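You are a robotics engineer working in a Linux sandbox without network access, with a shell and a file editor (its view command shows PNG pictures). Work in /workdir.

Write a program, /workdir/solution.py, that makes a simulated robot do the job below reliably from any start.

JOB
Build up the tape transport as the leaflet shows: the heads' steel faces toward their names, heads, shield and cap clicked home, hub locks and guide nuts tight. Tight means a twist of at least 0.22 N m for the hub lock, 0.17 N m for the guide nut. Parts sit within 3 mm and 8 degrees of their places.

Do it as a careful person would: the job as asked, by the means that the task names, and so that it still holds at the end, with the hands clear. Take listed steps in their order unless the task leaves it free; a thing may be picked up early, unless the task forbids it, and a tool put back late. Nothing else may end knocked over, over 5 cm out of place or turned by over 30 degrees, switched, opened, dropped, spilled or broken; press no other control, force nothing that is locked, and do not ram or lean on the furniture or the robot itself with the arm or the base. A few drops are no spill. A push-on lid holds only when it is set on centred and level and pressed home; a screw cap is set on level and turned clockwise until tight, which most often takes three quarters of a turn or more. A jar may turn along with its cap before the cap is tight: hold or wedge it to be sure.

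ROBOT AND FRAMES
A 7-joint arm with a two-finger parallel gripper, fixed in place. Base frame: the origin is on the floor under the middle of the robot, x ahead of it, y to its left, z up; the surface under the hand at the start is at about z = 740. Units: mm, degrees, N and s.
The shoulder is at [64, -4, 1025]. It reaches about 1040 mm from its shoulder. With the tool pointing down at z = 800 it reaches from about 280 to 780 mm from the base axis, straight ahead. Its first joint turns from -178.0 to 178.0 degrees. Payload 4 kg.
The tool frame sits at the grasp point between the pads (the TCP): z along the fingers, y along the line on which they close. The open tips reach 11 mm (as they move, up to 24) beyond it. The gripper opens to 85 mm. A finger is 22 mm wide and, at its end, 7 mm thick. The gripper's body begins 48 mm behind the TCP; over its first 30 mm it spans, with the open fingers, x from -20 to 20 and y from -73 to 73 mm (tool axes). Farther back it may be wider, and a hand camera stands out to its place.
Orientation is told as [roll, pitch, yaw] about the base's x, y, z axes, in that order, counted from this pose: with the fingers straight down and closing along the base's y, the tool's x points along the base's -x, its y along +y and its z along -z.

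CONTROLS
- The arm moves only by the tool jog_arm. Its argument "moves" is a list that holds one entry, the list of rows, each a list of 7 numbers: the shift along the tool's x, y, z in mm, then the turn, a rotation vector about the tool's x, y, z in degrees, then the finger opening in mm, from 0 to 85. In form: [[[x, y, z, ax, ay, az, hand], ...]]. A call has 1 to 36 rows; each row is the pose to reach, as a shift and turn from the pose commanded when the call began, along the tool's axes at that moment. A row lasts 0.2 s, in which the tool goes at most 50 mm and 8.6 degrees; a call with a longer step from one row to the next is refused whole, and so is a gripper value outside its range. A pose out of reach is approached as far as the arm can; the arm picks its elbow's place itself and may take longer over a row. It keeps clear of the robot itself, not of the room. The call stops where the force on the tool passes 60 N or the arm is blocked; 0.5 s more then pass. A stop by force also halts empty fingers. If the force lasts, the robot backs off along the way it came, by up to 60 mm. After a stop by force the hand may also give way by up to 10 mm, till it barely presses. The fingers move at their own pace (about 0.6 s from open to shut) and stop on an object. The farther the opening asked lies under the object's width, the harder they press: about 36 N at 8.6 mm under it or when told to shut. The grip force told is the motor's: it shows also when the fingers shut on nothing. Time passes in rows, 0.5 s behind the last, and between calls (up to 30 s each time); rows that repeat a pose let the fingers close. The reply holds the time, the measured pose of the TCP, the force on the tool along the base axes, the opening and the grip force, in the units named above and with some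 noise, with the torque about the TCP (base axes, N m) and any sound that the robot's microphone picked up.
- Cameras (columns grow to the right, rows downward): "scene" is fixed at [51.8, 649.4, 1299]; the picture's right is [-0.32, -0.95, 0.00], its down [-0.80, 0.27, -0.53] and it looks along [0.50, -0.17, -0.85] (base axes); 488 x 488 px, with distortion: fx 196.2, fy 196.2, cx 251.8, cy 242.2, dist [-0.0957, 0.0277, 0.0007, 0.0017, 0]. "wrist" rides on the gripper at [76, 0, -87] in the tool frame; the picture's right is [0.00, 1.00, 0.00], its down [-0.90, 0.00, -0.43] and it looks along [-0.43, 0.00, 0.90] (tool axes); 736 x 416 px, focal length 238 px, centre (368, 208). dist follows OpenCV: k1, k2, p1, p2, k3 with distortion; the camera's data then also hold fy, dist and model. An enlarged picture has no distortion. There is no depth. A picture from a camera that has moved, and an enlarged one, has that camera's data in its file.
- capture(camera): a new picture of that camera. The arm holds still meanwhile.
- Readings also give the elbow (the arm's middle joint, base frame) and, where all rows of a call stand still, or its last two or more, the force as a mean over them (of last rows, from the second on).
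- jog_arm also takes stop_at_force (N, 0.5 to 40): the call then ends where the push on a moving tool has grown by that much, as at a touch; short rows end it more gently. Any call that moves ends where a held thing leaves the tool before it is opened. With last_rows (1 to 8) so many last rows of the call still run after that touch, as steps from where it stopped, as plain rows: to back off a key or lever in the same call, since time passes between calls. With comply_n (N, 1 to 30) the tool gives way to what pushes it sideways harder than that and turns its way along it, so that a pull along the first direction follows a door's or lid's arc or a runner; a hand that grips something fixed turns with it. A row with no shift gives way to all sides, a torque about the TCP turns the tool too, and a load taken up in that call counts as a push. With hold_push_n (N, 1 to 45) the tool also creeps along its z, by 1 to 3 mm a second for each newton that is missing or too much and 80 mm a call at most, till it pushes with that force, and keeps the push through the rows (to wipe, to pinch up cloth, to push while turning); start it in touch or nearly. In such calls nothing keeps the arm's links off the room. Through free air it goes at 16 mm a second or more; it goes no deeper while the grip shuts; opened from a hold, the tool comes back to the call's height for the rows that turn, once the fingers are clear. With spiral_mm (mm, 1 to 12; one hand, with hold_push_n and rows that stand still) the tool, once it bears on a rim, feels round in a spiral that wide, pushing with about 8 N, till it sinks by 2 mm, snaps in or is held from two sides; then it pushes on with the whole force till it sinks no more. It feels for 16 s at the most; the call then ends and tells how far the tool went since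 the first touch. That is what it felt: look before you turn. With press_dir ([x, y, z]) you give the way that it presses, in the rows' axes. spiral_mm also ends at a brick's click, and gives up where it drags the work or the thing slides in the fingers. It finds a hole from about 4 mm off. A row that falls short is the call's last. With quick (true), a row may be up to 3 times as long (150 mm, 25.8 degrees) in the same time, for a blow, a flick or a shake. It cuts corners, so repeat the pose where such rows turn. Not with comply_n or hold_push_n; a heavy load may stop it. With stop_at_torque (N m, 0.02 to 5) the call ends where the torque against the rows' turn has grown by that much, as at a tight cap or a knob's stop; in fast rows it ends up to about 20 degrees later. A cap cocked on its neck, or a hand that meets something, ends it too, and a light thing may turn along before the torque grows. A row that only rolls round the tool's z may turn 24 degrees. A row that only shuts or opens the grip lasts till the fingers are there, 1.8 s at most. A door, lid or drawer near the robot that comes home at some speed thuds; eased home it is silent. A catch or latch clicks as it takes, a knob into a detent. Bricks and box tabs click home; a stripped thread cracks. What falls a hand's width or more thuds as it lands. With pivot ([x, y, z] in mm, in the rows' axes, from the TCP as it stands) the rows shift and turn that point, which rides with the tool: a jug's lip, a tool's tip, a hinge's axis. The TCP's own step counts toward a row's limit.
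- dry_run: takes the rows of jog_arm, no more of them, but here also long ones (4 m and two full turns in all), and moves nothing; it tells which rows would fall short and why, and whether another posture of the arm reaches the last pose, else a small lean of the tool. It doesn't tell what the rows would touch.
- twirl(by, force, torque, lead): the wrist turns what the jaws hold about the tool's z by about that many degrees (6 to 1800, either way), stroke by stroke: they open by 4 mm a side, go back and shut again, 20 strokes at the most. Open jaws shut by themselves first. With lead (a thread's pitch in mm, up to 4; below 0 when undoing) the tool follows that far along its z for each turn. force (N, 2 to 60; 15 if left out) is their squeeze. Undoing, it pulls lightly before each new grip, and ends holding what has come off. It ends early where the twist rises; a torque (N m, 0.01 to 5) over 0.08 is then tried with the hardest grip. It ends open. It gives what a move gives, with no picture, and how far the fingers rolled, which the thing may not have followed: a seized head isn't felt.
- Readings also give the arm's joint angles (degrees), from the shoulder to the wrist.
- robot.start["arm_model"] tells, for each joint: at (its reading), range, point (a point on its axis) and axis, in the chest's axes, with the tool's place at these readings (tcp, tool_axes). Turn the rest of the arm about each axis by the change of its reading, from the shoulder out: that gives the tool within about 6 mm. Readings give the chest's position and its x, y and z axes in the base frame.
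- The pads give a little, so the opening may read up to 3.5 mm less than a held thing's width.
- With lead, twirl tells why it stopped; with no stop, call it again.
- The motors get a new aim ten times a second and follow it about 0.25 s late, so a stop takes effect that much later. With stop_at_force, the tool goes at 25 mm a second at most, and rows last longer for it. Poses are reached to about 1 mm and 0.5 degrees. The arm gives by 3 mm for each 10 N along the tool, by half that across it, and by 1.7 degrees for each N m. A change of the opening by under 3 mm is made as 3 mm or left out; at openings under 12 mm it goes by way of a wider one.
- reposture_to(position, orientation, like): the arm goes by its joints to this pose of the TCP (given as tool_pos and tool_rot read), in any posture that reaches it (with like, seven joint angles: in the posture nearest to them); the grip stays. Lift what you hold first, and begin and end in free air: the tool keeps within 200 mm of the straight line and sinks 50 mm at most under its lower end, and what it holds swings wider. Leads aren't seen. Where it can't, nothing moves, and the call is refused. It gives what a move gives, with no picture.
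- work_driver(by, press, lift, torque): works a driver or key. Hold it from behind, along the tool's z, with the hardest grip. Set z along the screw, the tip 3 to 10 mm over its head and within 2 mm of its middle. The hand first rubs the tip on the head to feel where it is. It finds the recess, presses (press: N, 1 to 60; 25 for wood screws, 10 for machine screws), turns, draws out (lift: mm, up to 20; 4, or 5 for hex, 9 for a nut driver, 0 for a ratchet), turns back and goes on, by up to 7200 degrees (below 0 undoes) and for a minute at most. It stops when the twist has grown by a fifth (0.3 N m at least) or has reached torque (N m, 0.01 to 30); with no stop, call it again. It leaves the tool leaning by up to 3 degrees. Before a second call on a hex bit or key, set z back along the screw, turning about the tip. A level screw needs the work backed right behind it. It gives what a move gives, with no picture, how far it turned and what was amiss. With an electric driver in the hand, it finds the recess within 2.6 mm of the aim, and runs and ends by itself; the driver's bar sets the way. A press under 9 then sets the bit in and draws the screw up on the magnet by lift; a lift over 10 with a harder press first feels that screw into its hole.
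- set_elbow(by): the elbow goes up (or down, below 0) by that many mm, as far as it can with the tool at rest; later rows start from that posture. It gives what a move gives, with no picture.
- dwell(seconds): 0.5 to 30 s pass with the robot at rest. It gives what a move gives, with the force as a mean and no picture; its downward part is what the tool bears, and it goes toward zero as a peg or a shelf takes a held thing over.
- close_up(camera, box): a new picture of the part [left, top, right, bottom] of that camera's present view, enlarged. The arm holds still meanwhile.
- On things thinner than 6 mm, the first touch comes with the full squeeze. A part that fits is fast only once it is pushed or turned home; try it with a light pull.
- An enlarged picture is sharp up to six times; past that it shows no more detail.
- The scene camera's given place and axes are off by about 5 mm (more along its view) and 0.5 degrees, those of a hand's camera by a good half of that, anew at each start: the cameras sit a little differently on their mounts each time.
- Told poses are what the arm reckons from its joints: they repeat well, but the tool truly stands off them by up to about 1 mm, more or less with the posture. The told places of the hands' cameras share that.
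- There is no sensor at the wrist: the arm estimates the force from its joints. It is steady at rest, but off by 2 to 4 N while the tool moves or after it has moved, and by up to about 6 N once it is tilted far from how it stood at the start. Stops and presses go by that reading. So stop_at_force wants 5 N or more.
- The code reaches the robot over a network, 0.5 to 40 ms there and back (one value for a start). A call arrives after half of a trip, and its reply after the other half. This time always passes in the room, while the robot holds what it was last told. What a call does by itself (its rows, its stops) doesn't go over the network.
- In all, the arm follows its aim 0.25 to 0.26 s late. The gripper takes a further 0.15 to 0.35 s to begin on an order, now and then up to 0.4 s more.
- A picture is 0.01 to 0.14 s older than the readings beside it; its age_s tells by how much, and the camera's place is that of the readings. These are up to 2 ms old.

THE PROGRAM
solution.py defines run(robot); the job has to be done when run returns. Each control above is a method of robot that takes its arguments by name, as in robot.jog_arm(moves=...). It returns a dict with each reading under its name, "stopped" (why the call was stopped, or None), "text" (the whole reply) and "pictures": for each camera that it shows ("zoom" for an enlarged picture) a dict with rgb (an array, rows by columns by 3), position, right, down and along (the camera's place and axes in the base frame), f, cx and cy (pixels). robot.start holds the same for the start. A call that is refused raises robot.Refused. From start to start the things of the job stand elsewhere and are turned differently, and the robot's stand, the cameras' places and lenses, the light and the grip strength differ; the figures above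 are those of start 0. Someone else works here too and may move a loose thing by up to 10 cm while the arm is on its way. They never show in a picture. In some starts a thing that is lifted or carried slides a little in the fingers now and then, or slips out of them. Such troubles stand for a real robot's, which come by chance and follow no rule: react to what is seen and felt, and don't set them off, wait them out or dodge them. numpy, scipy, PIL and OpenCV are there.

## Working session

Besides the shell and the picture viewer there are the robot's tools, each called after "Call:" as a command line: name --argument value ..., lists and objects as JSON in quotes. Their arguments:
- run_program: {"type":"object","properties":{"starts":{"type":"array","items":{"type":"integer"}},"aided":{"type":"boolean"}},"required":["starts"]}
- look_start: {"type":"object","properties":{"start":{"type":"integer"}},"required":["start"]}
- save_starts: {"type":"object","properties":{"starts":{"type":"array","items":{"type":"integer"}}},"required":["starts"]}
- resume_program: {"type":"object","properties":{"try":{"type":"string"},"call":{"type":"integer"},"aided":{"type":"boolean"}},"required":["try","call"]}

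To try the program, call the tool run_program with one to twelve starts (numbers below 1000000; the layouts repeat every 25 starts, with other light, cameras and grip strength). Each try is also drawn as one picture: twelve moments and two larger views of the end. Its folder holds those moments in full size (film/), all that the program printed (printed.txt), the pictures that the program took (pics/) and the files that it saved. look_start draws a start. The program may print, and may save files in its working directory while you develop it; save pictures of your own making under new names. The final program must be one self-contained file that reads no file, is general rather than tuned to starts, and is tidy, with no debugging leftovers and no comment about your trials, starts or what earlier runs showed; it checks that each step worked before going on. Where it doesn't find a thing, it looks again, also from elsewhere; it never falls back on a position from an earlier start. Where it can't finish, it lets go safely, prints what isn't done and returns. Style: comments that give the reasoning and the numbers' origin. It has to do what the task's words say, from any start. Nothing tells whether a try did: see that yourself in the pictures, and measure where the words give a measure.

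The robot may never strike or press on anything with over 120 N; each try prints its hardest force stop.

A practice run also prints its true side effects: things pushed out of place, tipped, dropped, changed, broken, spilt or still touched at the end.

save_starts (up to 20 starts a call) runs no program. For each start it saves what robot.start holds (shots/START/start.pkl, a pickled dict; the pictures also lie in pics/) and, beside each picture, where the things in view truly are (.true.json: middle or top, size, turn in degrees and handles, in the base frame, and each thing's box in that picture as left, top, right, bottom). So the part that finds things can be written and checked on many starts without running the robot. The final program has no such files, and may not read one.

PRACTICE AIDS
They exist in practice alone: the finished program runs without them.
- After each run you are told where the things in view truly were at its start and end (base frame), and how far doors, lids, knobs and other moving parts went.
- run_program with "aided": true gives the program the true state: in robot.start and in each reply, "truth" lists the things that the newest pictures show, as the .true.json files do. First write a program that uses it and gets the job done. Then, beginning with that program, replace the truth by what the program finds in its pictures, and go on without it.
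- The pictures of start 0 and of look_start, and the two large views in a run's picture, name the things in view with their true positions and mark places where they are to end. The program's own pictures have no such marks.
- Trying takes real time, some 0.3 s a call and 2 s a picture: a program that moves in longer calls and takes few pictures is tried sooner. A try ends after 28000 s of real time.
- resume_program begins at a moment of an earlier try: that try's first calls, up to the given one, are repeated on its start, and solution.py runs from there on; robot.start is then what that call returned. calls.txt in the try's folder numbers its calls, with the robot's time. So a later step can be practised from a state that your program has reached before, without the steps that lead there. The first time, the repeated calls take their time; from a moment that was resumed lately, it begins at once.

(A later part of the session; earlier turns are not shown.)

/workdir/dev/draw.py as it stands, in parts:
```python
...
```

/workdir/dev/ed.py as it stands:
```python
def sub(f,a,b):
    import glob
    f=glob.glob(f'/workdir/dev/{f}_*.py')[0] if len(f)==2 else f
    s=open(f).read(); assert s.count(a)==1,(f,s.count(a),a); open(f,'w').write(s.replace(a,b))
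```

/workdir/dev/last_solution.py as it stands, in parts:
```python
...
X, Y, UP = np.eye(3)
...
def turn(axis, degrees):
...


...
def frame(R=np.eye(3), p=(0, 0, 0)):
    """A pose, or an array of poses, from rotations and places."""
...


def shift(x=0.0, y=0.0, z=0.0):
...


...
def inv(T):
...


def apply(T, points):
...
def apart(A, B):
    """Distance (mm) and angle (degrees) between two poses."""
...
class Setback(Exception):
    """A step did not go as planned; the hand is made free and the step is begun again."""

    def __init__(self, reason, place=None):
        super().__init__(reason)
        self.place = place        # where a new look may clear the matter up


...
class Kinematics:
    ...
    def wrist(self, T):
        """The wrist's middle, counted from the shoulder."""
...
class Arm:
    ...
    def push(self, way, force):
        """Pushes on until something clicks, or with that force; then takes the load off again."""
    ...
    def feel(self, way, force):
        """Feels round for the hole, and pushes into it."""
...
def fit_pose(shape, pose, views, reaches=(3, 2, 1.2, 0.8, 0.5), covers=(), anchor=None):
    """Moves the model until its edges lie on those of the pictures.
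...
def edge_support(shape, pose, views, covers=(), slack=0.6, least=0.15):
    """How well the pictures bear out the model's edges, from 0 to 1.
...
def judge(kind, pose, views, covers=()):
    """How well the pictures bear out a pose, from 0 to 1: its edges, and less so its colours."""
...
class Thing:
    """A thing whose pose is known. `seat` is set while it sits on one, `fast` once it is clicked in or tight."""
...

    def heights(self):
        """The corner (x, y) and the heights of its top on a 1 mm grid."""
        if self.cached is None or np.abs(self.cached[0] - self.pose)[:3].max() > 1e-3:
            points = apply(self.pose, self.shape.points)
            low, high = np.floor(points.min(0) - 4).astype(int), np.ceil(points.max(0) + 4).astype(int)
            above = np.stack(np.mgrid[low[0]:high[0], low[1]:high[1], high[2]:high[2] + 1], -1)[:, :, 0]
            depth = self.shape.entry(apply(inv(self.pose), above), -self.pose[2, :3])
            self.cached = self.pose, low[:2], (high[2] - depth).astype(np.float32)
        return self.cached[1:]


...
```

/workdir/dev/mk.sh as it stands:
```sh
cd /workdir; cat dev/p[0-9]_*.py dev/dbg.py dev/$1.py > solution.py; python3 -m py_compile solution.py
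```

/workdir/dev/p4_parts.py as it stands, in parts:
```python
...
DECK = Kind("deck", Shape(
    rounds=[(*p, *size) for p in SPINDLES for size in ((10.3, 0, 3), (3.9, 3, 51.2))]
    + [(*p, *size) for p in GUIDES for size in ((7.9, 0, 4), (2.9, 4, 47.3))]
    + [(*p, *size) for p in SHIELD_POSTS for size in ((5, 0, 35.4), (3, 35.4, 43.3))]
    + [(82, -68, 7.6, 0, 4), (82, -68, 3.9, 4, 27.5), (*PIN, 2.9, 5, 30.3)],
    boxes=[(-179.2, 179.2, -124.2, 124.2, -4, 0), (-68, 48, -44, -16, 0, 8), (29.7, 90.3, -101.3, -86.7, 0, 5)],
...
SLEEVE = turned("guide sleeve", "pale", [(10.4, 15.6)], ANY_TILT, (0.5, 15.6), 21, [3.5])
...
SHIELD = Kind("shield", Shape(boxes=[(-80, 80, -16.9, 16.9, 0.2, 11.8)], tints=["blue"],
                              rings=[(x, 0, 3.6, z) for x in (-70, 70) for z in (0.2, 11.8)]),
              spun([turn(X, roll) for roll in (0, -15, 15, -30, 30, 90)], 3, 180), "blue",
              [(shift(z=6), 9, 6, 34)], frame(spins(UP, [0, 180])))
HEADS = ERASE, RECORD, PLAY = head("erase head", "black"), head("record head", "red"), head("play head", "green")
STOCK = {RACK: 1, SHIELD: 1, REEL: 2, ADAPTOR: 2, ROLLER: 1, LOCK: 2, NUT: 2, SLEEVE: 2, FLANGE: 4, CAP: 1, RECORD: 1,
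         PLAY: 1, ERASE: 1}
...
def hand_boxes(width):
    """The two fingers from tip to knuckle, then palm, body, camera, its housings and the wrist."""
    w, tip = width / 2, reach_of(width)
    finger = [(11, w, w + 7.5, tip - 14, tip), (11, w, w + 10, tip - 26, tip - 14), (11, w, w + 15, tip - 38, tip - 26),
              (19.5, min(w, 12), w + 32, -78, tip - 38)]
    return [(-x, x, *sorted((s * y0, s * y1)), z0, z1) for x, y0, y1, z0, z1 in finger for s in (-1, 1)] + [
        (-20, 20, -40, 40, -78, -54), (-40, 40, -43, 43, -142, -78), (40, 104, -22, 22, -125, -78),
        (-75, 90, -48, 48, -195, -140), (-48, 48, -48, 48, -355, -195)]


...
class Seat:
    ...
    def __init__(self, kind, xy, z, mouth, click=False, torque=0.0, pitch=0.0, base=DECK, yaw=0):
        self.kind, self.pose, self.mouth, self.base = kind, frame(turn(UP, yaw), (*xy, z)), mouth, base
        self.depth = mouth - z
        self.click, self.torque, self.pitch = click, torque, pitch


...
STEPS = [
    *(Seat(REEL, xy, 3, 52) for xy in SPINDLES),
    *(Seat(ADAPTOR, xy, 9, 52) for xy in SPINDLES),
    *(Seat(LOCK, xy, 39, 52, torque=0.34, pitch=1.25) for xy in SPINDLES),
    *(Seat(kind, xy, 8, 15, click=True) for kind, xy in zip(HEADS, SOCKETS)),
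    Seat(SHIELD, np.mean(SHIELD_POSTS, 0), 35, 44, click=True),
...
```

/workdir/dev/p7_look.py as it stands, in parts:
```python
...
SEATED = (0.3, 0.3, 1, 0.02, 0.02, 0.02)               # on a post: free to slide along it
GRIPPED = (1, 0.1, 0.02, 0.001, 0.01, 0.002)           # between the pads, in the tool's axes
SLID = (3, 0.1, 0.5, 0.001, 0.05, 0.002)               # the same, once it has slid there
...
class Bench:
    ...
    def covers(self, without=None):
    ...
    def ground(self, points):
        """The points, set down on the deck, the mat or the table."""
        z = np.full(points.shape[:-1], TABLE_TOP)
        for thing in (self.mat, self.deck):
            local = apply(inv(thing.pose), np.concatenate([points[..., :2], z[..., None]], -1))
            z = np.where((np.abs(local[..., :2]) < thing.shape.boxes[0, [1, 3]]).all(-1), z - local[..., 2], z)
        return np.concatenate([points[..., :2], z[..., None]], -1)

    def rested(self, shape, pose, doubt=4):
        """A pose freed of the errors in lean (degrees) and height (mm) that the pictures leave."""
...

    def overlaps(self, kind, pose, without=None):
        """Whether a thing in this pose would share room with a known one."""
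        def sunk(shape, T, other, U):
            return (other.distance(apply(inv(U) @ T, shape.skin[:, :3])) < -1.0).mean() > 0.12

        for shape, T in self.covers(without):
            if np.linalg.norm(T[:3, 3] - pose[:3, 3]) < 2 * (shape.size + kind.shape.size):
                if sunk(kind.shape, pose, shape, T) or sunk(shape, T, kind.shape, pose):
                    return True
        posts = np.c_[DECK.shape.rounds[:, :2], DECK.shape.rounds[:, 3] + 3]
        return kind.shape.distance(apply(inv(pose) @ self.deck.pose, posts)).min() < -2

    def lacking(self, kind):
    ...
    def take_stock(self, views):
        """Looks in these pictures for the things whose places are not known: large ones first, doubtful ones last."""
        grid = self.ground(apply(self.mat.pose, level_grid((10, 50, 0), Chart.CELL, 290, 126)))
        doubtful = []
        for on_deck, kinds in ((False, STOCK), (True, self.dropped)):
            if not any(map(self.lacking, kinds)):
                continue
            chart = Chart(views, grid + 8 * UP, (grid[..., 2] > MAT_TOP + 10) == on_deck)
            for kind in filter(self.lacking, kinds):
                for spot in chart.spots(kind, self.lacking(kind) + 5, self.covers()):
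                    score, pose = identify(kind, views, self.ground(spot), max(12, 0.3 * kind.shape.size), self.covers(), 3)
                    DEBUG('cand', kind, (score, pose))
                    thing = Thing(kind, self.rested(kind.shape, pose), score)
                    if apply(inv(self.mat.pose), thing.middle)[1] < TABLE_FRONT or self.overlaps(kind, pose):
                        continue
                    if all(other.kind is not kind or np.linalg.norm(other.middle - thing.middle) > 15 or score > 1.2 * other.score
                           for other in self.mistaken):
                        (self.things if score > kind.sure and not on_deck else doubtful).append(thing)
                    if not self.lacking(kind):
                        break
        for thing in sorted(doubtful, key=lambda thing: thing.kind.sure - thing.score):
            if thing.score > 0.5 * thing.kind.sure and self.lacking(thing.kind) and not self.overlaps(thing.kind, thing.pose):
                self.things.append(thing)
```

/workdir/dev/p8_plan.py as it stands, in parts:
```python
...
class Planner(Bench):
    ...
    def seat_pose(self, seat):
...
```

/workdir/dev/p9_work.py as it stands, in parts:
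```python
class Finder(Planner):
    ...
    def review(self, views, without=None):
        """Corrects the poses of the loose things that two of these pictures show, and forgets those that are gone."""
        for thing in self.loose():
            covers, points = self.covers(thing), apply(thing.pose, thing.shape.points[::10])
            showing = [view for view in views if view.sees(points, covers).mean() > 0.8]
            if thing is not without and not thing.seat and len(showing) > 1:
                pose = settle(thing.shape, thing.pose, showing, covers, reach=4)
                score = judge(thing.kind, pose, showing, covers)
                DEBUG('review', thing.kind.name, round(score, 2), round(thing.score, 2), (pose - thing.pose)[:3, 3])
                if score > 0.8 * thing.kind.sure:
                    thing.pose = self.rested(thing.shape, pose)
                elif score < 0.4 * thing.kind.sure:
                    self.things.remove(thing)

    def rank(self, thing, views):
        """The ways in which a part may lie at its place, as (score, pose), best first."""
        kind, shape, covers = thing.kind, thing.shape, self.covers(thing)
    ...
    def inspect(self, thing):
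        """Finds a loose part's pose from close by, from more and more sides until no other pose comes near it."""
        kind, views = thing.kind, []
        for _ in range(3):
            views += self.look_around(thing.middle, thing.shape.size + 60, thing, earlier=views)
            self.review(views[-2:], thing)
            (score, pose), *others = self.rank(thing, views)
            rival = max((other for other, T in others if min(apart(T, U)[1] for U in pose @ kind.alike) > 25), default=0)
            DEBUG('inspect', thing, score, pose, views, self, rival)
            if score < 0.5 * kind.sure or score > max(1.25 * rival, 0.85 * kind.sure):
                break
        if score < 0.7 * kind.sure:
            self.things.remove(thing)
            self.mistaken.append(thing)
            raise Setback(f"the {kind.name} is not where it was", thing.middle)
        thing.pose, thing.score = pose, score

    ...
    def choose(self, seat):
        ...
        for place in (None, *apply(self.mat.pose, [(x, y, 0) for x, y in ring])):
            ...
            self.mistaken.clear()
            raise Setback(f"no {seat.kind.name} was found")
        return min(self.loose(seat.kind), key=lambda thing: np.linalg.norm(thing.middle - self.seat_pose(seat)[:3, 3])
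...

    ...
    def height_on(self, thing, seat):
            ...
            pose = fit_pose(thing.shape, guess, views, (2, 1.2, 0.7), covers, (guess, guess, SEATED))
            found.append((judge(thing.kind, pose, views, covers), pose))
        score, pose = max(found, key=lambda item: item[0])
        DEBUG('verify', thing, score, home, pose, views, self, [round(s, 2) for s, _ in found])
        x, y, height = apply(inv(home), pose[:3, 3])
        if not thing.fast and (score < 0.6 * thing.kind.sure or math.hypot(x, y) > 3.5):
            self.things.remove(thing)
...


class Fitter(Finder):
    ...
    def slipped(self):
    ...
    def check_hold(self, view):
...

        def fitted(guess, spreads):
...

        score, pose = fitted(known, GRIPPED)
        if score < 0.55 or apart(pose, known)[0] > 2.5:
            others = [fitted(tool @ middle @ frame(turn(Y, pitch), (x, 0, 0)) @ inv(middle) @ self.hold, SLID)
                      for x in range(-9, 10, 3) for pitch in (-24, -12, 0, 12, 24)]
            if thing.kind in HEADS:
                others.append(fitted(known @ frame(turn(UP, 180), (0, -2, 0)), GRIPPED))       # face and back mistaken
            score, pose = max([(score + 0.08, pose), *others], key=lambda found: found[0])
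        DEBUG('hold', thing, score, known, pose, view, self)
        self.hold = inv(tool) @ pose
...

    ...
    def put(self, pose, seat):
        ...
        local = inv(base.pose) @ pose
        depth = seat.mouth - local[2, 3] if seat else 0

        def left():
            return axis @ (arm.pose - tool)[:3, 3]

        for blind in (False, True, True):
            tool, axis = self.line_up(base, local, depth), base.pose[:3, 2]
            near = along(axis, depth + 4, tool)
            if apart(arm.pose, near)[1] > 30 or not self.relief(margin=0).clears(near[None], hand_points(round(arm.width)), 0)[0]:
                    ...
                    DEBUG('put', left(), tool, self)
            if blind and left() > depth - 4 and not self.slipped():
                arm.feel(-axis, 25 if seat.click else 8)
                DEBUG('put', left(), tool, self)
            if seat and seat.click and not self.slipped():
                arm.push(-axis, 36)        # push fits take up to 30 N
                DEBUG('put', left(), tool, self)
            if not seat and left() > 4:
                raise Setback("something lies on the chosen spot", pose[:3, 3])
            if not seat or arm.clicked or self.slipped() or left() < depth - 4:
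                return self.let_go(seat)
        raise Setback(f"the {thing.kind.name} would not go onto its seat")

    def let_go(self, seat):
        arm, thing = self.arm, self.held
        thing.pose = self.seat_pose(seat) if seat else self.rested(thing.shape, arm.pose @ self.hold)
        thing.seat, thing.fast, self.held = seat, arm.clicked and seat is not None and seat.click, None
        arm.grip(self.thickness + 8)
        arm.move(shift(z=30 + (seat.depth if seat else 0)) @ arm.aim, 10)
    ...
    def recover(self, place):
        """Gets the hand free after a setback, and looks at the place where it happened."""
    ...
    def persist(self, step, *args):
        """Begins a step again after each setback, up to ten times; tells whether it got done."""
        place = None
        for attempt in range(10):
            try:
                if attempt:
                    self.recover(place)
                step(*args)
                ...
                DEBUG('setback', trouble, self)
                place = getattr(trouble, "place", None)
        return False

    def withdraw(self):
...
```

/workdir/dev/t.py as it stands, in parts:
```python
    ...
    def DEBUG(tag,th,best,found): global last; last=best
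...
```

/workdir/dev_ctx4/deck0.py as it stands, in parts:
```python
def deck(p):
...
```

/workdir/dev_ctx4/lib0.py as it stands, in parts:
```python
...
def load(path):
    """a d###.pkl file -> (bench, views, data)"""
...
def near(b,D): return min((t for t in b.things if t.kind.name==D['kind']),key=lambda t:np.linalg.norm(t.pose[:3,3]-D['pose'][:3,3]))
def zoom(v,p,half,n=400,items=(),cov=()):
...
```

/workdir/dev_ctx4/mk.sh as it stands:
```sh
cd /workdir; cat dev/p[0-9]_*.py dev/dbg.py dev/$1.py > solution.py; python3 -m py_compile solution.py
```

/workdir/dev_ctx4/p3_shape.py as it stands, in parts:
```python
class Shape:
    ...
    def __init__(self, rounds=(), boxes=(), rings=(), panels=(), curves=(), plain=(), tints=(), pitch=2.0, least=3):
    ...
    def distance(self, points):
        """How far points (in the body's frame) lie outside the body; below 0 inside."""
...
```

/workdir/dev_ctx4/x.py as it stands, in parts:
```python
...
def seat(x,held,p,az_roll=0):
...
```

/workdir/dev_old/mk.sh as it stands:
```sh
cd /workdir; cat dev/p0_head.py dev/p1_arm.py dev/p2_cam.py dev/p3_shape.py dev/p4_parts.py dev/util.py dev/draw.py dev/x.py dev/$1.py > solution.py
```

View /workdir/view/a.jpg

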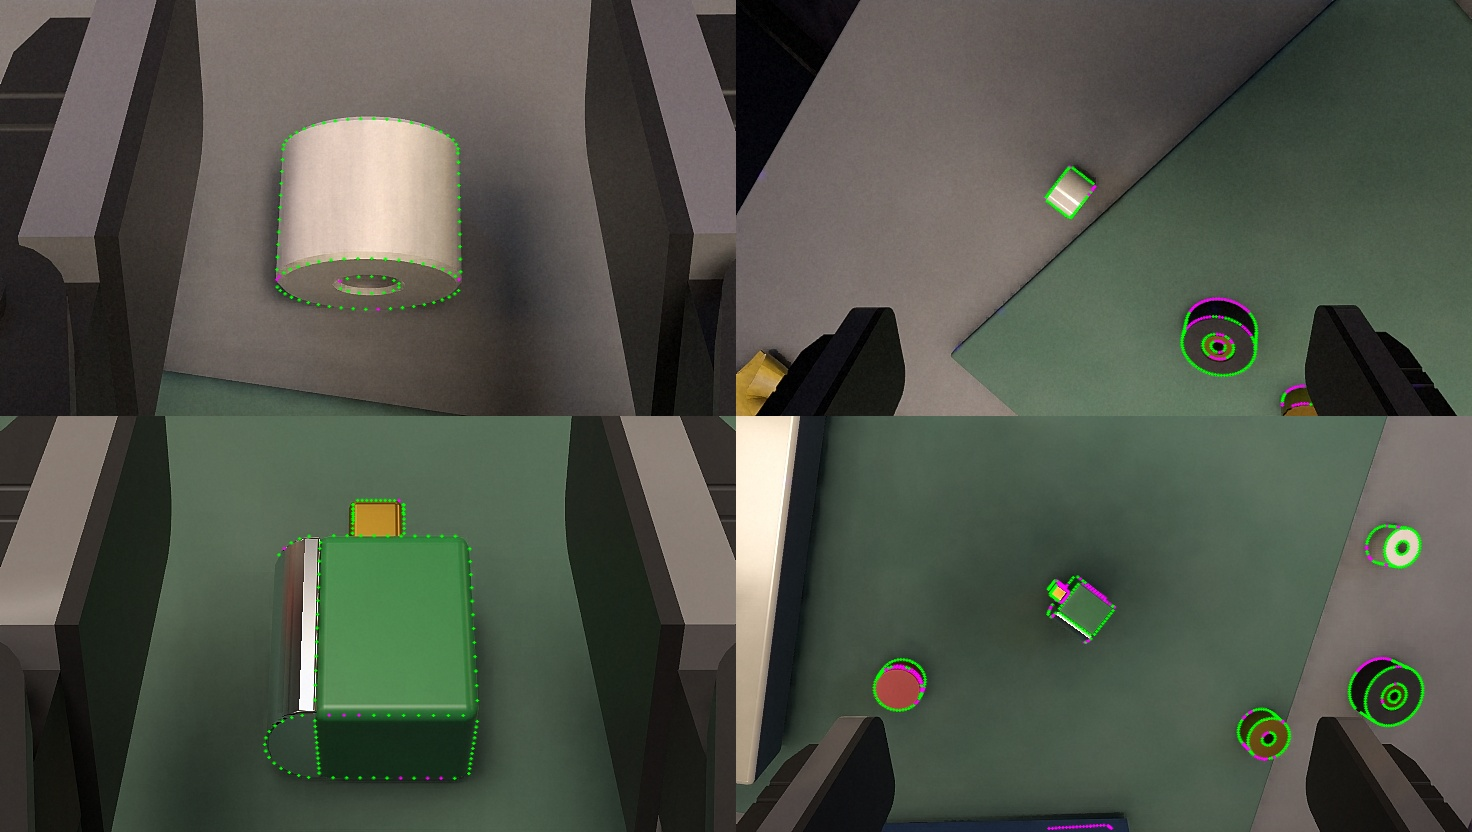

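```bash
cd /workdir; python3 - <<'E'
exec(open('dev/ed.py').read())
sub('p4','''    """The two fingers from tip to knuckle, then palm, body, camera, its housings and the wrist."""''',
'''    """The two fingers from tip to knuckle, the palm, then with 5 mm to spare: body, camera, housings and wrist."""''')
sub('p4','''        (-20, 20, -40, 40, -78, -54), (-40, 40, -43, 43, -142, -78), (40, 104, -22, 22, -125, -78),
        (-75, 90, -48, 48, -195, -140), (-48, 48, -48, 48, -355, -195)]''',
'''        (-20, 20, -40, 40, -78, -54), (-45, 45, -48, 48, -142, -74), (45, 109, -27, 27, -130, -74),
        (-80, 95, -53, 53, -200, -135), (-53, 53, -53, 53, -355, -200)]''')
sub('p4','''        self.depth = mouth - z
''','''        self.depth = mouth - z
        self.entry = 1 if kind in HEADS else 4        # sunk by that much, it has found its hole
''')
sub('p9','''        depth = seat.mouth - local[2, 3] if seat else 0

        def left():
            return axis @ (arm.pose - tool)[:3, 3]
''','''        depth = seat.mouth - local[2, 3] if seat else 0

        def left():
            return axis @ (arm.pose - tool)[:3, 3]

        def on_rim():
            return seat and not arm.clicked and not self.slipped() and left() > depth - seat.entry
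''')
sub('p9','''            if blind and left() > depth - 4 and not self.slipped():
                arm.feel(-axis, 25 if seat.click else 8)
                DEBUG('put', left(), tool, self)
            if seat and seat.click and not self.slipped():
                arm.push(-axis, 36)        # push fits take up to 30 N
                DEBUG('put', left(), tool, self)
            if not seat and left() > 4:
                raise Setback("something lies on the chosen spot", pose[:3, 3])
            if not seat or arm.clicked or self.slipped() or left() < depth - 4:
                return self.let_go(seat)
''','''            if not seat and left() > 4:
                raise Setback("something lies on the chosen spot", pose[:3, 3])
            if blind and on_rim():
                arm.feel(-axis, 16 if seat.click else 8)
                DEBUG('put', left(), tool, self)
            if not on_rim():
                if seat and seat.click and not self.slipped():
                    arm.push(-axis, 36)        # push fits take up to 30 N
                    DEBUG('put', left(), tool, self)
                return self.let_go(seat)
''')
sub('p9','''            self.things.remove(thing)
            self.dropped.add(thing.kind)
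            raise Setback(f"the {thing.kind.name} is not on its seat", home[:3, 3])
''','''            thing.seat = None          # it most likely lies close by, and is looked for there first
            self.dropped.add(thing.kind)
            raise Setback(f"the {thing.kind.name} is not on its seat")
''')
sub('p9','''        if score < 0.7 * kind.sure:
            self.things.remove(thing)''','''        if score < 0.7 * kind.sure or any(self.overlap(thing.shape, pose, other) for other in self.things
                                          if other.kind is kind and other is not thing):
            self.things.remove(thing)''')
sub('p7','''        for thing in (self.mat, self.deck):
            local = apply(inv(thing.pose), np.concatenate([points[..., :2], z[..., None]], -1))
            z = np.where((np.abs(local[..., :2]) < thing.shape.boxes[0, [1, 3]]).all(-1), z - local[..., 2], z)
''','''        for thing in (self.mat, self.deck):
            for box in thing.shape.boxes:
                local = apply(inv(thing.pose), np.concatenate([points[..., :2], z[..., None]], -1))
                inside = ((local[..., :2] > box[[0, 2]]) & (local[..., :2] < box[[1, 3]])).all(-1)
                z = np.where(inside, z - local[..., 2] + box[5], z)
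''')
sub('p7','''    def overlaps(self, kind, pose, without=None):
        """Whether a thing in this pose would share room with a known one."""
        def sunk(shape, T, other, U):
            return (other.distance(apply(inv(U) @ T, shape.skin[:, :3])) < -1.0).mean() > 0.12

        for shape, T in self.covers(without):
            if np.linalg.norm(T[:3, 3] - pose[:3, 3]) < 2 * (shape.size + kind.shape.size):
                if sunk(kind.shape, pose, shape, T) or sunk(shape, T, kind.shape, pose):
                    return True
        posts = np.c_[DECK.shape.rounds[:, :2], DECK.shape.rounds[:, 3] + 3]
        return kind.shape.distance(apply(inv(pose) @ self.deck.pose, posts)).min() < -2
''','''    def room_for(self, thing):
        """Whether a thing would share no room with a known one, nor with the foot of a post."""
        posts = np.c_[DECK.shape.rounds[:, :2], DECK.shape.rounds[:, 3] + 3]
        return (thing.shape.distance(apply(inv(thing.pose) @ self.deck.pose, posts)).min() > -2
                and not any(thing.overlaps(other) for other in self.things if other not in (self.mat, self.held)))
''')
sub('p7','''TABLE_FRONT or self.overlaps(kind, pose):''','''TABLE_FRONT or not self.room_for(thing):''')
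sub('p7','''and not self.overlaps(thing.kind, thing.pose):''','''and self.room_for(thing):''')
sub('p6','''    def heights(self):''','''    def overlaps(self, other):
        """Whether more than an eighth of either one's skin lies within the other."""
        return np.linalg.norm(self.middle - other.middle) < 2 * (self.shape.size + other.shape.size) and any(
            (b.shape.distance(apply(inv(b.pose) @ a.pose, a.shape.skin[:, :3])) < -1.0).mean() > 0.12
            for a, b in ((self, other), (other, self)))

    def heights(self):''')
sub('p9','''        if score < 0.7 * kind.sure or any(self.overlap(thing.shape, pose, other) for other in self.things
                                          if other.kind is kind and other is not thing):
            self.things.remove(thing)''','''        twins = [other for other in self.things if other.kind is kind and other is not thing]
        if score < 0.7 * kind.sure or any(np.linalg.norm(other.middle - apply(pose, thing.shape.middle)) < 5 for other in twins):
            self.things.remove(thing)''')
sub('p0','''    def __init__(self, reason, place=None):
        super().__init__(reason)
        self.place = place        # where a new look may clear the matter up
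''','''    def __init__(self, reason, place=None, weight=1):
        super().__init__(reason)
        self.place = place        # where a new look may clear the matter up
        self.weight = weight      # how much of the patience for one step it uses up
''')
sub('p9','''raise Setback(f"no {seat.kind.name} was found")''','''raise Setback(f"no {seat.kind.name} was found", weight=5)''')
sub('p9','''        """Begins a step again after each setback, up to ten times; tells whether it got done."""
        place = None
        for attempt in range(10):
            try:
                if attempt:
                    self.recover(place)''','''        """Begins a step again after each setback, up to 20 times; tells whether it got done."""
        place, setbacks = None, 0
        while setbacks < 20:
            try:
                if setbacks:
                    self.recover(place)''')
sub('p9','''                place = getattr(trouble, "place", None)
''','''                place = getattr(trouble, "place", None)
                setbacks += getattr(trouble, "weight", 1)
''')
E
sed -n 1,60p dev/p3_shape.py; cat dev/t.py; time python3 dev/t.py 0 2 5 7 9 12 13 16 19 2>&1 | cut -c1-260
```

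```text
class Shape:
    """A body made of upright cylinders and boxes, with the edges that a camera sees on it.

    rounds: (x, y, radius, z0, z1); boxes: (x0, x1, y0, y1, z0, z1); rings (x, y, radius, z) and
    panels (x0, x1, y0, y1, z) are outlines drawn on its level faces: holes and printing; curves are
    rows of points on other edges.
    Plain boxes take up room but show no edges. Tints name the colours of the rounds, then the boxes.
    Edge points lie `pitch` apart, but a straight edge has `least` of them, and a ring four times as many.
    """

    def __init__(self, rounds=(), boxes=(), rings=(), panels=(), curves=(), plain=(), tints=(), pitch=2.0, least=3):
        self.rounds = np.array(rounds, float).reshape(-1, 5)
        self.boxes = np.array([*boxes, *plain], float).reshape(-1, 6)
        self.tints = list(tints)
        self.pitch = pitch
        pieces = []

        def ring(x, y, r, z):
            a = np.linspace(0, 2 * np.pi, max(4 * least, round(2 * np.pi * r / pitch)), endpoint=False) + 0.1
            pieces.append(np.c_[x + r * np.cos(a), y + r * np.sin(a), z + 0 * a, -np.sin(a), np.cos(a), 0 * a])

        def line(a, b):
            a, b = np.array(a, float), np.array(b, float)
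            n = max(least, round(np.linalg.norm(b - a) / pitch))
            pieces.append(np.c_[a + np.outer((np.arange(n) + 1) / (n + 1), b - a), np.tile(unit(b - a), (n, 1))])

        def panel(x0, x1, y0, y1, z):
            corners = [(x0, y0, z), (x1, y0, z), (x1, y1, z), (x0, y1, z)]
            for i in range(4):
                line(corners[i - 1], corners[i])

        for x, y, r, z0, z1 in self.rounds:
            ring(x, y, r, z0)
            ring(x, y, r, z1)
        for x0, x1, y0, y1, z0, z1 in boxes:
            panel(x0, x1, y0, y1, z0)
            panel(x0, x1, y0, y1, z1)
            for x, y in itertools.product((x0, x1), (y0, y1)):
                line((x, y, z0), (x, y, z1))
        for item in rings:
            ring(*item)
        for item in panels:
            panel(*item)
        pieces += [np.c_[curve, unit(np.gradient(curve, axis=0))] for curve in curves]
        self.fixed = np.vstack(pieces)
        self.walls = np.array([(x, y, r, z, side) for x, y, r, z0, z1 in self.rounds for side in (-1, 1)
                               for z in np.linspace(z0, z1, max(2, round((z1 - z0) / pitch)) + 2)[1:-1]])
        self.skin = self.patches()
        self.points = np.vstack([self.fixed[::2, :3], self.skin[:, :3]])
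        self.middle = (self.points.min(0) + self.points.max(0)) / 2
        self.size = np.linalg.norm(self.points - self.middle, axis=1).max()

    def patches(self):
        """Small patches of the surface, as rows of place, normal, area and the solid's number."""
        def cells(low, high):
            n = int(np.clip((high - low) / (2.5 * self.pitch), 2, 16))
            return low + (np.arange(n) + 0.5) * (high - low) / n

        rows = []
        for number, (x, y, r, z0, z1) in enumerate(self.rounds):
exec(open('dev/lib0.py').read())
Bench=Planner; K={k.name:k for k in STOCK}
exec(os.environ.get("PATCH",""))
for st in map(int,sys.argv[1:]):
    b,V,C=bench(st); b.things+=[Thing(K[n],T) for n,T in pickle.load(open(f'dev/things{st}.pkl','rb'))]
    for x in b.things[3:]:
        P=apply(x.pose,x.shape.points); x.pose=shift(z=-(P[:,2]-b.ground(P)[:,2]).min())@x.pose
    txt=''; t=time.time()
    def DEBUG(tag,th,best,found): global last; last=best
    for seat in STEPS:
        th=min((x for x in b.things if x.kind is seat.kind and not x.seat),key=lambda x:np.linalg.norm(x.middle-b.seat_pose(seat)[:3,3]))
        name=' '+''.join(w[:3] for w in seat.kind.name.split())
        for n in range(4):
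            try: f,(T,s2)=b.plan(th,seat)
            except Setback: txt+=name+'!!FAIL'; break
            a,p=lean_of(f[0]@f[1]),lean_of(T@f[1])
            if s2 is not seat or last>2.5 or n: txt+=name+f'[{"S" if s2 is seat else "R" if s2 else "M" if T[2,2]>.9 else "L"} {a:.0f}/{p:.0f} c{last:.1f}{"t" if f[3]-f[2]<10 else ""}]'; name=''
            th.pose=T
            if s2 is seat: break
        th.pose=b.seat_pose(seat); th.seat=seat
    print(st,round(time.time()-t),'s',txt)
0 11 s  erahea[S 19/38 c4.1] rechea[S 19/38 c4.4] plahea[L 5/0 c11.3][S 60/30 c6.7] guinut[S 9/37 c4.4] cap[L 12/8 c11.9][S 60/30 c7.2]
2 9 s  erahea[L 2/0 c13.0][S 60/31 c6.8] rechea[L 2/0 c11.5][S 60/31 c6.9] plahea[S 67/24 c8.1] guifla[S 20/21 c3.6] guinut[S 11/37 c4.4] cap[L 7/8 c11.5][S 60/29 c7.3]
5 14 s  erahea[L 10/8 c16.1][S 37/53 c8.1] rechea[L 7/8 c14.0][R 68/23 c9.6][S 3/1 c0.4] plahea[R 35/53 c12.3][S 3/1 c0.6] guisle[S 25/22 c3.2]
7 9 s  hubada[S 20/30 c2.7] erahea[L 3/0 c11.8][S 68/23 c6.7] rechea[R 18/27 c6.6][S 3/0 c0.4] plahea[L 1/8 c16.4][R 60/27 c9.6][S 3/0 c0.4] guifla[S 15/15 c2.9]
9 14 s  erahea[L 3/0 c14.6][R 60/29 c9.9][S 2/0 c0.8] rechea[L 3/0 c13.4][S 60/30 c8.6] plahea[S 45/45 c7.8] guisle[S 51/45 c8.5]
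12 14 s  erahea[L 15/0 c14.6][R 45/45 c10.2][S 2/1 c0.3] rechea[L 6/8 c13.9][R 52/38 c10.0][S 2/1 c0.4] plahea[R 32/58 c13.0][S 2/1 c0.3]
13 8 s  erahea[L 2/0 c11.1][S 60/30 c6.8] rechea[S 23/30 c3.5] plahea[L 7/0 c12.4][S 60/30 c6.8] guisle[S 27/45 c6.6] guifla[S 28/30 c4.2]
16 14 s  erahea[L 3/0 c14.2][R 45/42 c9.8][S 3/0 c0.5] rechea[L 11/0 c12.5][S 60/30 c6.8] plahea[S 39/52 c8.4] guisle[L 17/8 c11.8][S 68/22 c6.8]
19 14 s  hubada[S 24/30 c3.3] erahea[L 2/0 c15.4][R 45/43 c10.0][S 2/0 c0.4] rechea[L 6/8 c12.3][S 60/30 c6.7] plahea[L 2/0 c10.9][S 60/30 c6.7]Traceback (most recent call last):
  File "<stdin>", line 96, in <module>
  File "<string>", line 4, in sub
AssertionError: ('/workdir/dev/p0_head.py', 0, '    def __init__(self, reason, place=None):\n        super().__init__(reason)\n        self.place = place        # where a new look may clear the matter up\n')

real	1m49.002s
user	1m48.056s
sys	0m0.971s
```

```bash
cd /workdir; python3 - <<'E'
exec(open('dev/ed.py').read())
sub('p7','''z = np.where(inside, z - local[..., 2] + box[5], z)''','''z = z + inside * np.maximum(box[5] - local[..., 2], 0)''')
sub('p1','''    def __init__(self, reason, place=None):
        super().__init__(reason)
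        self.place = place        # where a new look may clear the matter up
''','''    def __init__(self, reason, place=None, weight=1):
        super().__init__(reason)
        self.place = place        # where a new look may clear the matter up
        self.weight = weight      # how much of the patience for one step it uses up
''')
sub('p9','''raise Setback(f"no {seat.kind.name} was found")''','''raise Setback(f"no {seat.kind.name} was found", weight=5)''')
sub('p9','''        """Begins a step again after each setback, up to ten times; tells whether it got done."""
        place = None
        for attempt in range(10):
            try:
                if attempt:
                    self.recover(place)''','''        """Begins a step again after each setback, up to 20 times; tells whether it got done."""
        place, setbacks = None, 0
        while setbacks < 20:
            try:
                if setbacks:
                    self.recover(place)''')
sub('p9','''                place = getattr(trouble, "place", None)
''','''                place = getattr(trouble, "place", None)
                setbacks += getattr(trouble, "weight", 1)
''')
E
cat > /tmp/a.py <<'E'
exec(open('/workdir/dev/lib0.py').read())
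b,V,D=load('/workdir/runs/042_start6/d001_survey.pkl')
print(b.ground(apply(b.deck.pose,[(0,0,0),(-52,-30,0),(60,-94,0),(300,0,0),(0,300,0)])))
b.take_stock(V); print({k.name:b.lacking(k) for k in STOCK if b.lacking(k)})
b,V,D=load('/workdir/runs/042_start6/d037_verify.pkl'); th=near(b,D); th.seat=None
print([(round(s,2),p[2,:3],apply(inv(b.deck.pose),p[:3,3])) for s,p in b.rank(th,V)[:3]])
b,V,D=load('/workdir/runs/042_start5/d089_verify.pkl')
cv2.imwrite('/workdir/view/a.jpg',np.hstack([zoom(v,D['pose'][:3,3],35,420,[(SLEEVE.shape,D['pose'])],b.covers(near(b,D))) for v in V]))
E
python3 /tmp/a.py; sh dev/mk.sh e10
```

```text
[[494.08 269.72 788.28]
 [436.06 285.14 796.46]
 [470.3  160.77 793.02]
 [706.72  58.1  748.01]
 [705.7  482.36 740.  ]]
{}
[(np.float64(0.53), array([-0.45, -0.03,  0.89]), array([-51.14, -29.27,  12.46])), (np.float64(0.52), array([-0.45, -0.05,  0.89]), array([-50.98, -29.86,  11.79])), (np.float64(0.4), array([0.46, 0.01, 0.89]), array([-51.42, -25.09,  12.65]))]
```

View /workdir/view/a.jpg

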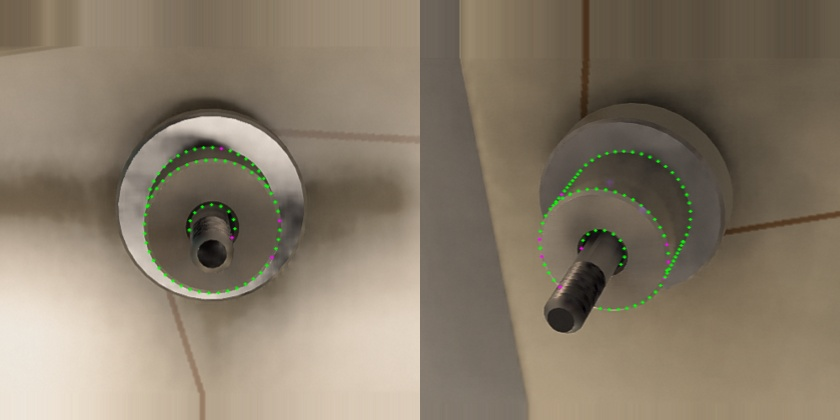

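```bash
cd /workdir; cat > /tmp/a.py <<'E'
exec(open('/workdir/dev/lib0.py').read())
import collections
res=collections.defaultdict(list)
def test(b,th,seat,V):
    home,cov,found=b.seat_pose(seat),b.covers(th),[]
    for h in np.arange(0,seat.depth+3,3):
        g=home@shift(z=h); p=fit_pose(th.shape,g,V,(2,1.2,0.7),cov,(g,g,SEATED))
        if np.hypot(*apply(inv(home),p[:3,3])[:2])<3.5: found.append((judge(th.kind,p,V,cov),edge_support(th.shape,p,V,cov,slack=0.7)))
    return np.max(found,0) if found else np.zeros(2)
for f in sorted(glob.glob('/workdir/runs/04[12]*/d*_verify.pkl')):
    b,V,D=load(f); th=near(b,D)
    if th.seat is None: continue
    res[th.kind.name,'+'].append(test(b,th,th.seat,V))
    nxt=[s for s in STEPS[STEPS.index(th.seat)+1:] if np.linalg.norm((s.pose-th.seat.pose)[:2,3])<45 and s.kind is not SHIELD]
    if nxt: res[nxt[0].kind.name,'-'].append(test(b,Thing(nxt[0].kind,np.eye(4)),nxt[0],V))
for k in sorted(res):
    a=np.array(res[k]); print(k,len(a),'judge',np.sort(a[:,0])[[0,1,-2,-1]],'edges',np.sort(a[:,1])[[0,1,-2,-1]])
E
python3 /tmp/a.py
```

```text
('cap', '+') 4 judge [0.78 0.78 0.78 0.82] edges [0.78 0.78 0.78 0.82]
('cap', '-') 4 judge [0.04 0.04 0.05 0.05] edges [0.15 0.17 0.18 0.2 ]
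('erase head', '+') 5 judge [0.16 0.55 0.65 0.67] edges [0.22 0.71 0.78 0.85]
('guide flange', '+') 16 judge [0.75 0.76 0.83 0.84] edges [0.75 0.76 0.83 0.84]
('guide flange', '-') 8 judge [0.12 0.17 0.29 0.33] edges [0.12 0.17 0.29 0.33]
('guide nut', '+') 10 judge [0.76 0.77 0.81 0.82] edges [0.76 0.77 0.81 0.82]
('guide nut', '-') 8 judge [0.02 0.02 0.06 0.07] edges [0.06 0.08 0.16 0.17]
('guide sleeve', '+') 8 judge [0.4  0.65 0.69 0.7 ] edges [0.74 0.77 0.82 0.82]
('guide sleeve', '-') 8 judge [0.08 0.11 0.14 0.15] edges [0.09 0.13 0.15 0.23]
('hub adaptor', '+') 8 judge [0.72 0.76 0.79 0.82] edges [0.76 0.77 0.81 0.82]
('hub adaptor', '-') 8 judge [0.04 0.04 0.05 0.06] edges [0.11 0.11 0.16 0.16]
('hub lock', '+') 10 judge [0.75 0.78 0.85 0.86] edges [0.75 0.78 0.85 0.86]
('hub lock', '-') 8 judge [0.02 0.02 0.03 0.03] edges [0.08 0.09 0.12 0.13]
('pinch roller', '+') 4 judge [0.81 0.81 0.82 0.86] edges [0.81 0.81 0.82 0.86]
('play head', '+') 4 judge [0.71 0.74 0.75 0.83] edges [0.71 0.74 0.75 0.83]
('play head', '-') 4 judge [0.02 0.03 0.04 0.07] edges [0.1  0.14 0.18 0.27]
('record head', '+') 4 judge [0.76 0.78 0.81 0.82] edges [0.76 0.78 0.81 0.82]
('record head', '-') 5 judge [0.03 0.03 0.04 0.05] edges [0.11 0.13 0.18 0.19]
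('reel table', '+') 8 judge [0.75 0.77 0.81 0.82] edges [0.75 0.77 0.81 0.82]
('shield', '+') 4 judge [0.8  0.82 0.87 0.88] edges [0.8  0.82 0.87 0.88]
```

```bash
cd /workdir; python3 - <<'E'
exec(open('dev/ed.py').read())
sub('p9','''            found.append((judge(thing.kind, pose, views, covers), pose))
        score, pose = max''','''            found.append((edge_support(thing.shape, pose, views, covers, slack=0.7), pose))
        score, pose = max''')
sub('p9','''        if not thing.fast and (score < 0.6 * thing.kind.sure or math.hypot(x, y) > 3.5):''','''        if not thing.fast and (score < 0.45 or math.hypot(x, y) > 3.5):       # about 0.75 if it is there, 0.2 if not''')
sub('p9','''        if score < 0.55 or apart(pose, known)[0] > 2.5:
            others = [fitted(tool @ middle @ frame(turn(Y, pitch), (x, 0, 0)) @ inv(middle) @ self.hold, SLID)
                      for x in range(-9, 10, 3) for pitch in (-24, -12, 0, 12, 24)]
            if thing.kind in HEADS:
                others.append(fitted(known @ frame(turn(UP, 180), (0, -2, 0)), GRIPPED))       # face and back mistaken
            score, pose = max([(score + 0.08, pose), *others], key=lambda found: found[0])
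''','''        fits = [(score + 0.08, pose)]
        if score < 0.55 or apart(pose, known)[0] > 2.5:
            fits += [fitted(tool @ middle @ frame(turn(Y, pitch), (x, 0, 0)) @ inv(middle) @ self.hold, SLID)
                     for x in range(-9, 10, 3) for pitch in (-24, -12, 0, 12, 24)]
        if thing.kind in HEADS:
            fits.append(fitted(known @ frame(turn(UP, 180), (0, -2, 0)), GRIPPED))       # face and back mistaken
        score, pose = max(fits, key=lambda found: found[0])
''')
E
cat > /tmp/a.py <<'E'
exec(open('/workdir/dev/lib0.py').read())
out=[]
for f in sorted(glob.glob('/workdir/runs/04[12]*/d*_hold.pkl')):
    D=pickle.load(open(f,'rb'))
    if 'head' not in D['kind']: continue
    b,V,D=load(f); sh=b.held.shape; tool=b.arm.pose; r=[]
    for g in (D['known'],D['known']@frame(turn(UP,180),(0,-2,0))):
        p=fit_pose(sh,g,V,(2.5,1.5,0.9,0.5),b.covers(),(g,tool,GRIPPED)); r.append(edge_support(sh,p,V,b.covers()))
    out.append(f'{D["kind"][0]}{r[0]:.2f}/{r[1]:.2f}')
print(*out)
E
python3 /tmp/a.py; sh dev/mk.sh e10
```

```text
e0.78/0.38 r0.59/0.39 r0.75/0.35 p0.72/0.23 p0.65/0.34 e0.64/0.44 e0.82/0.50 e0.73/0.41 r0.77/0.52 r0.78/0.32 r0.76/0.46 p0.80/0.36 p0.69/0.39 e0.70/0.43 e0.73/0.37 r0.69/0.33 r0.78/0.34 p0.66/0.32 p0.72/0.29 e0.60/0.52 e0.80/0.45 r0.75/0.33 p0.46/0.16 p0.76/0.50 p0.68/0.42
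```

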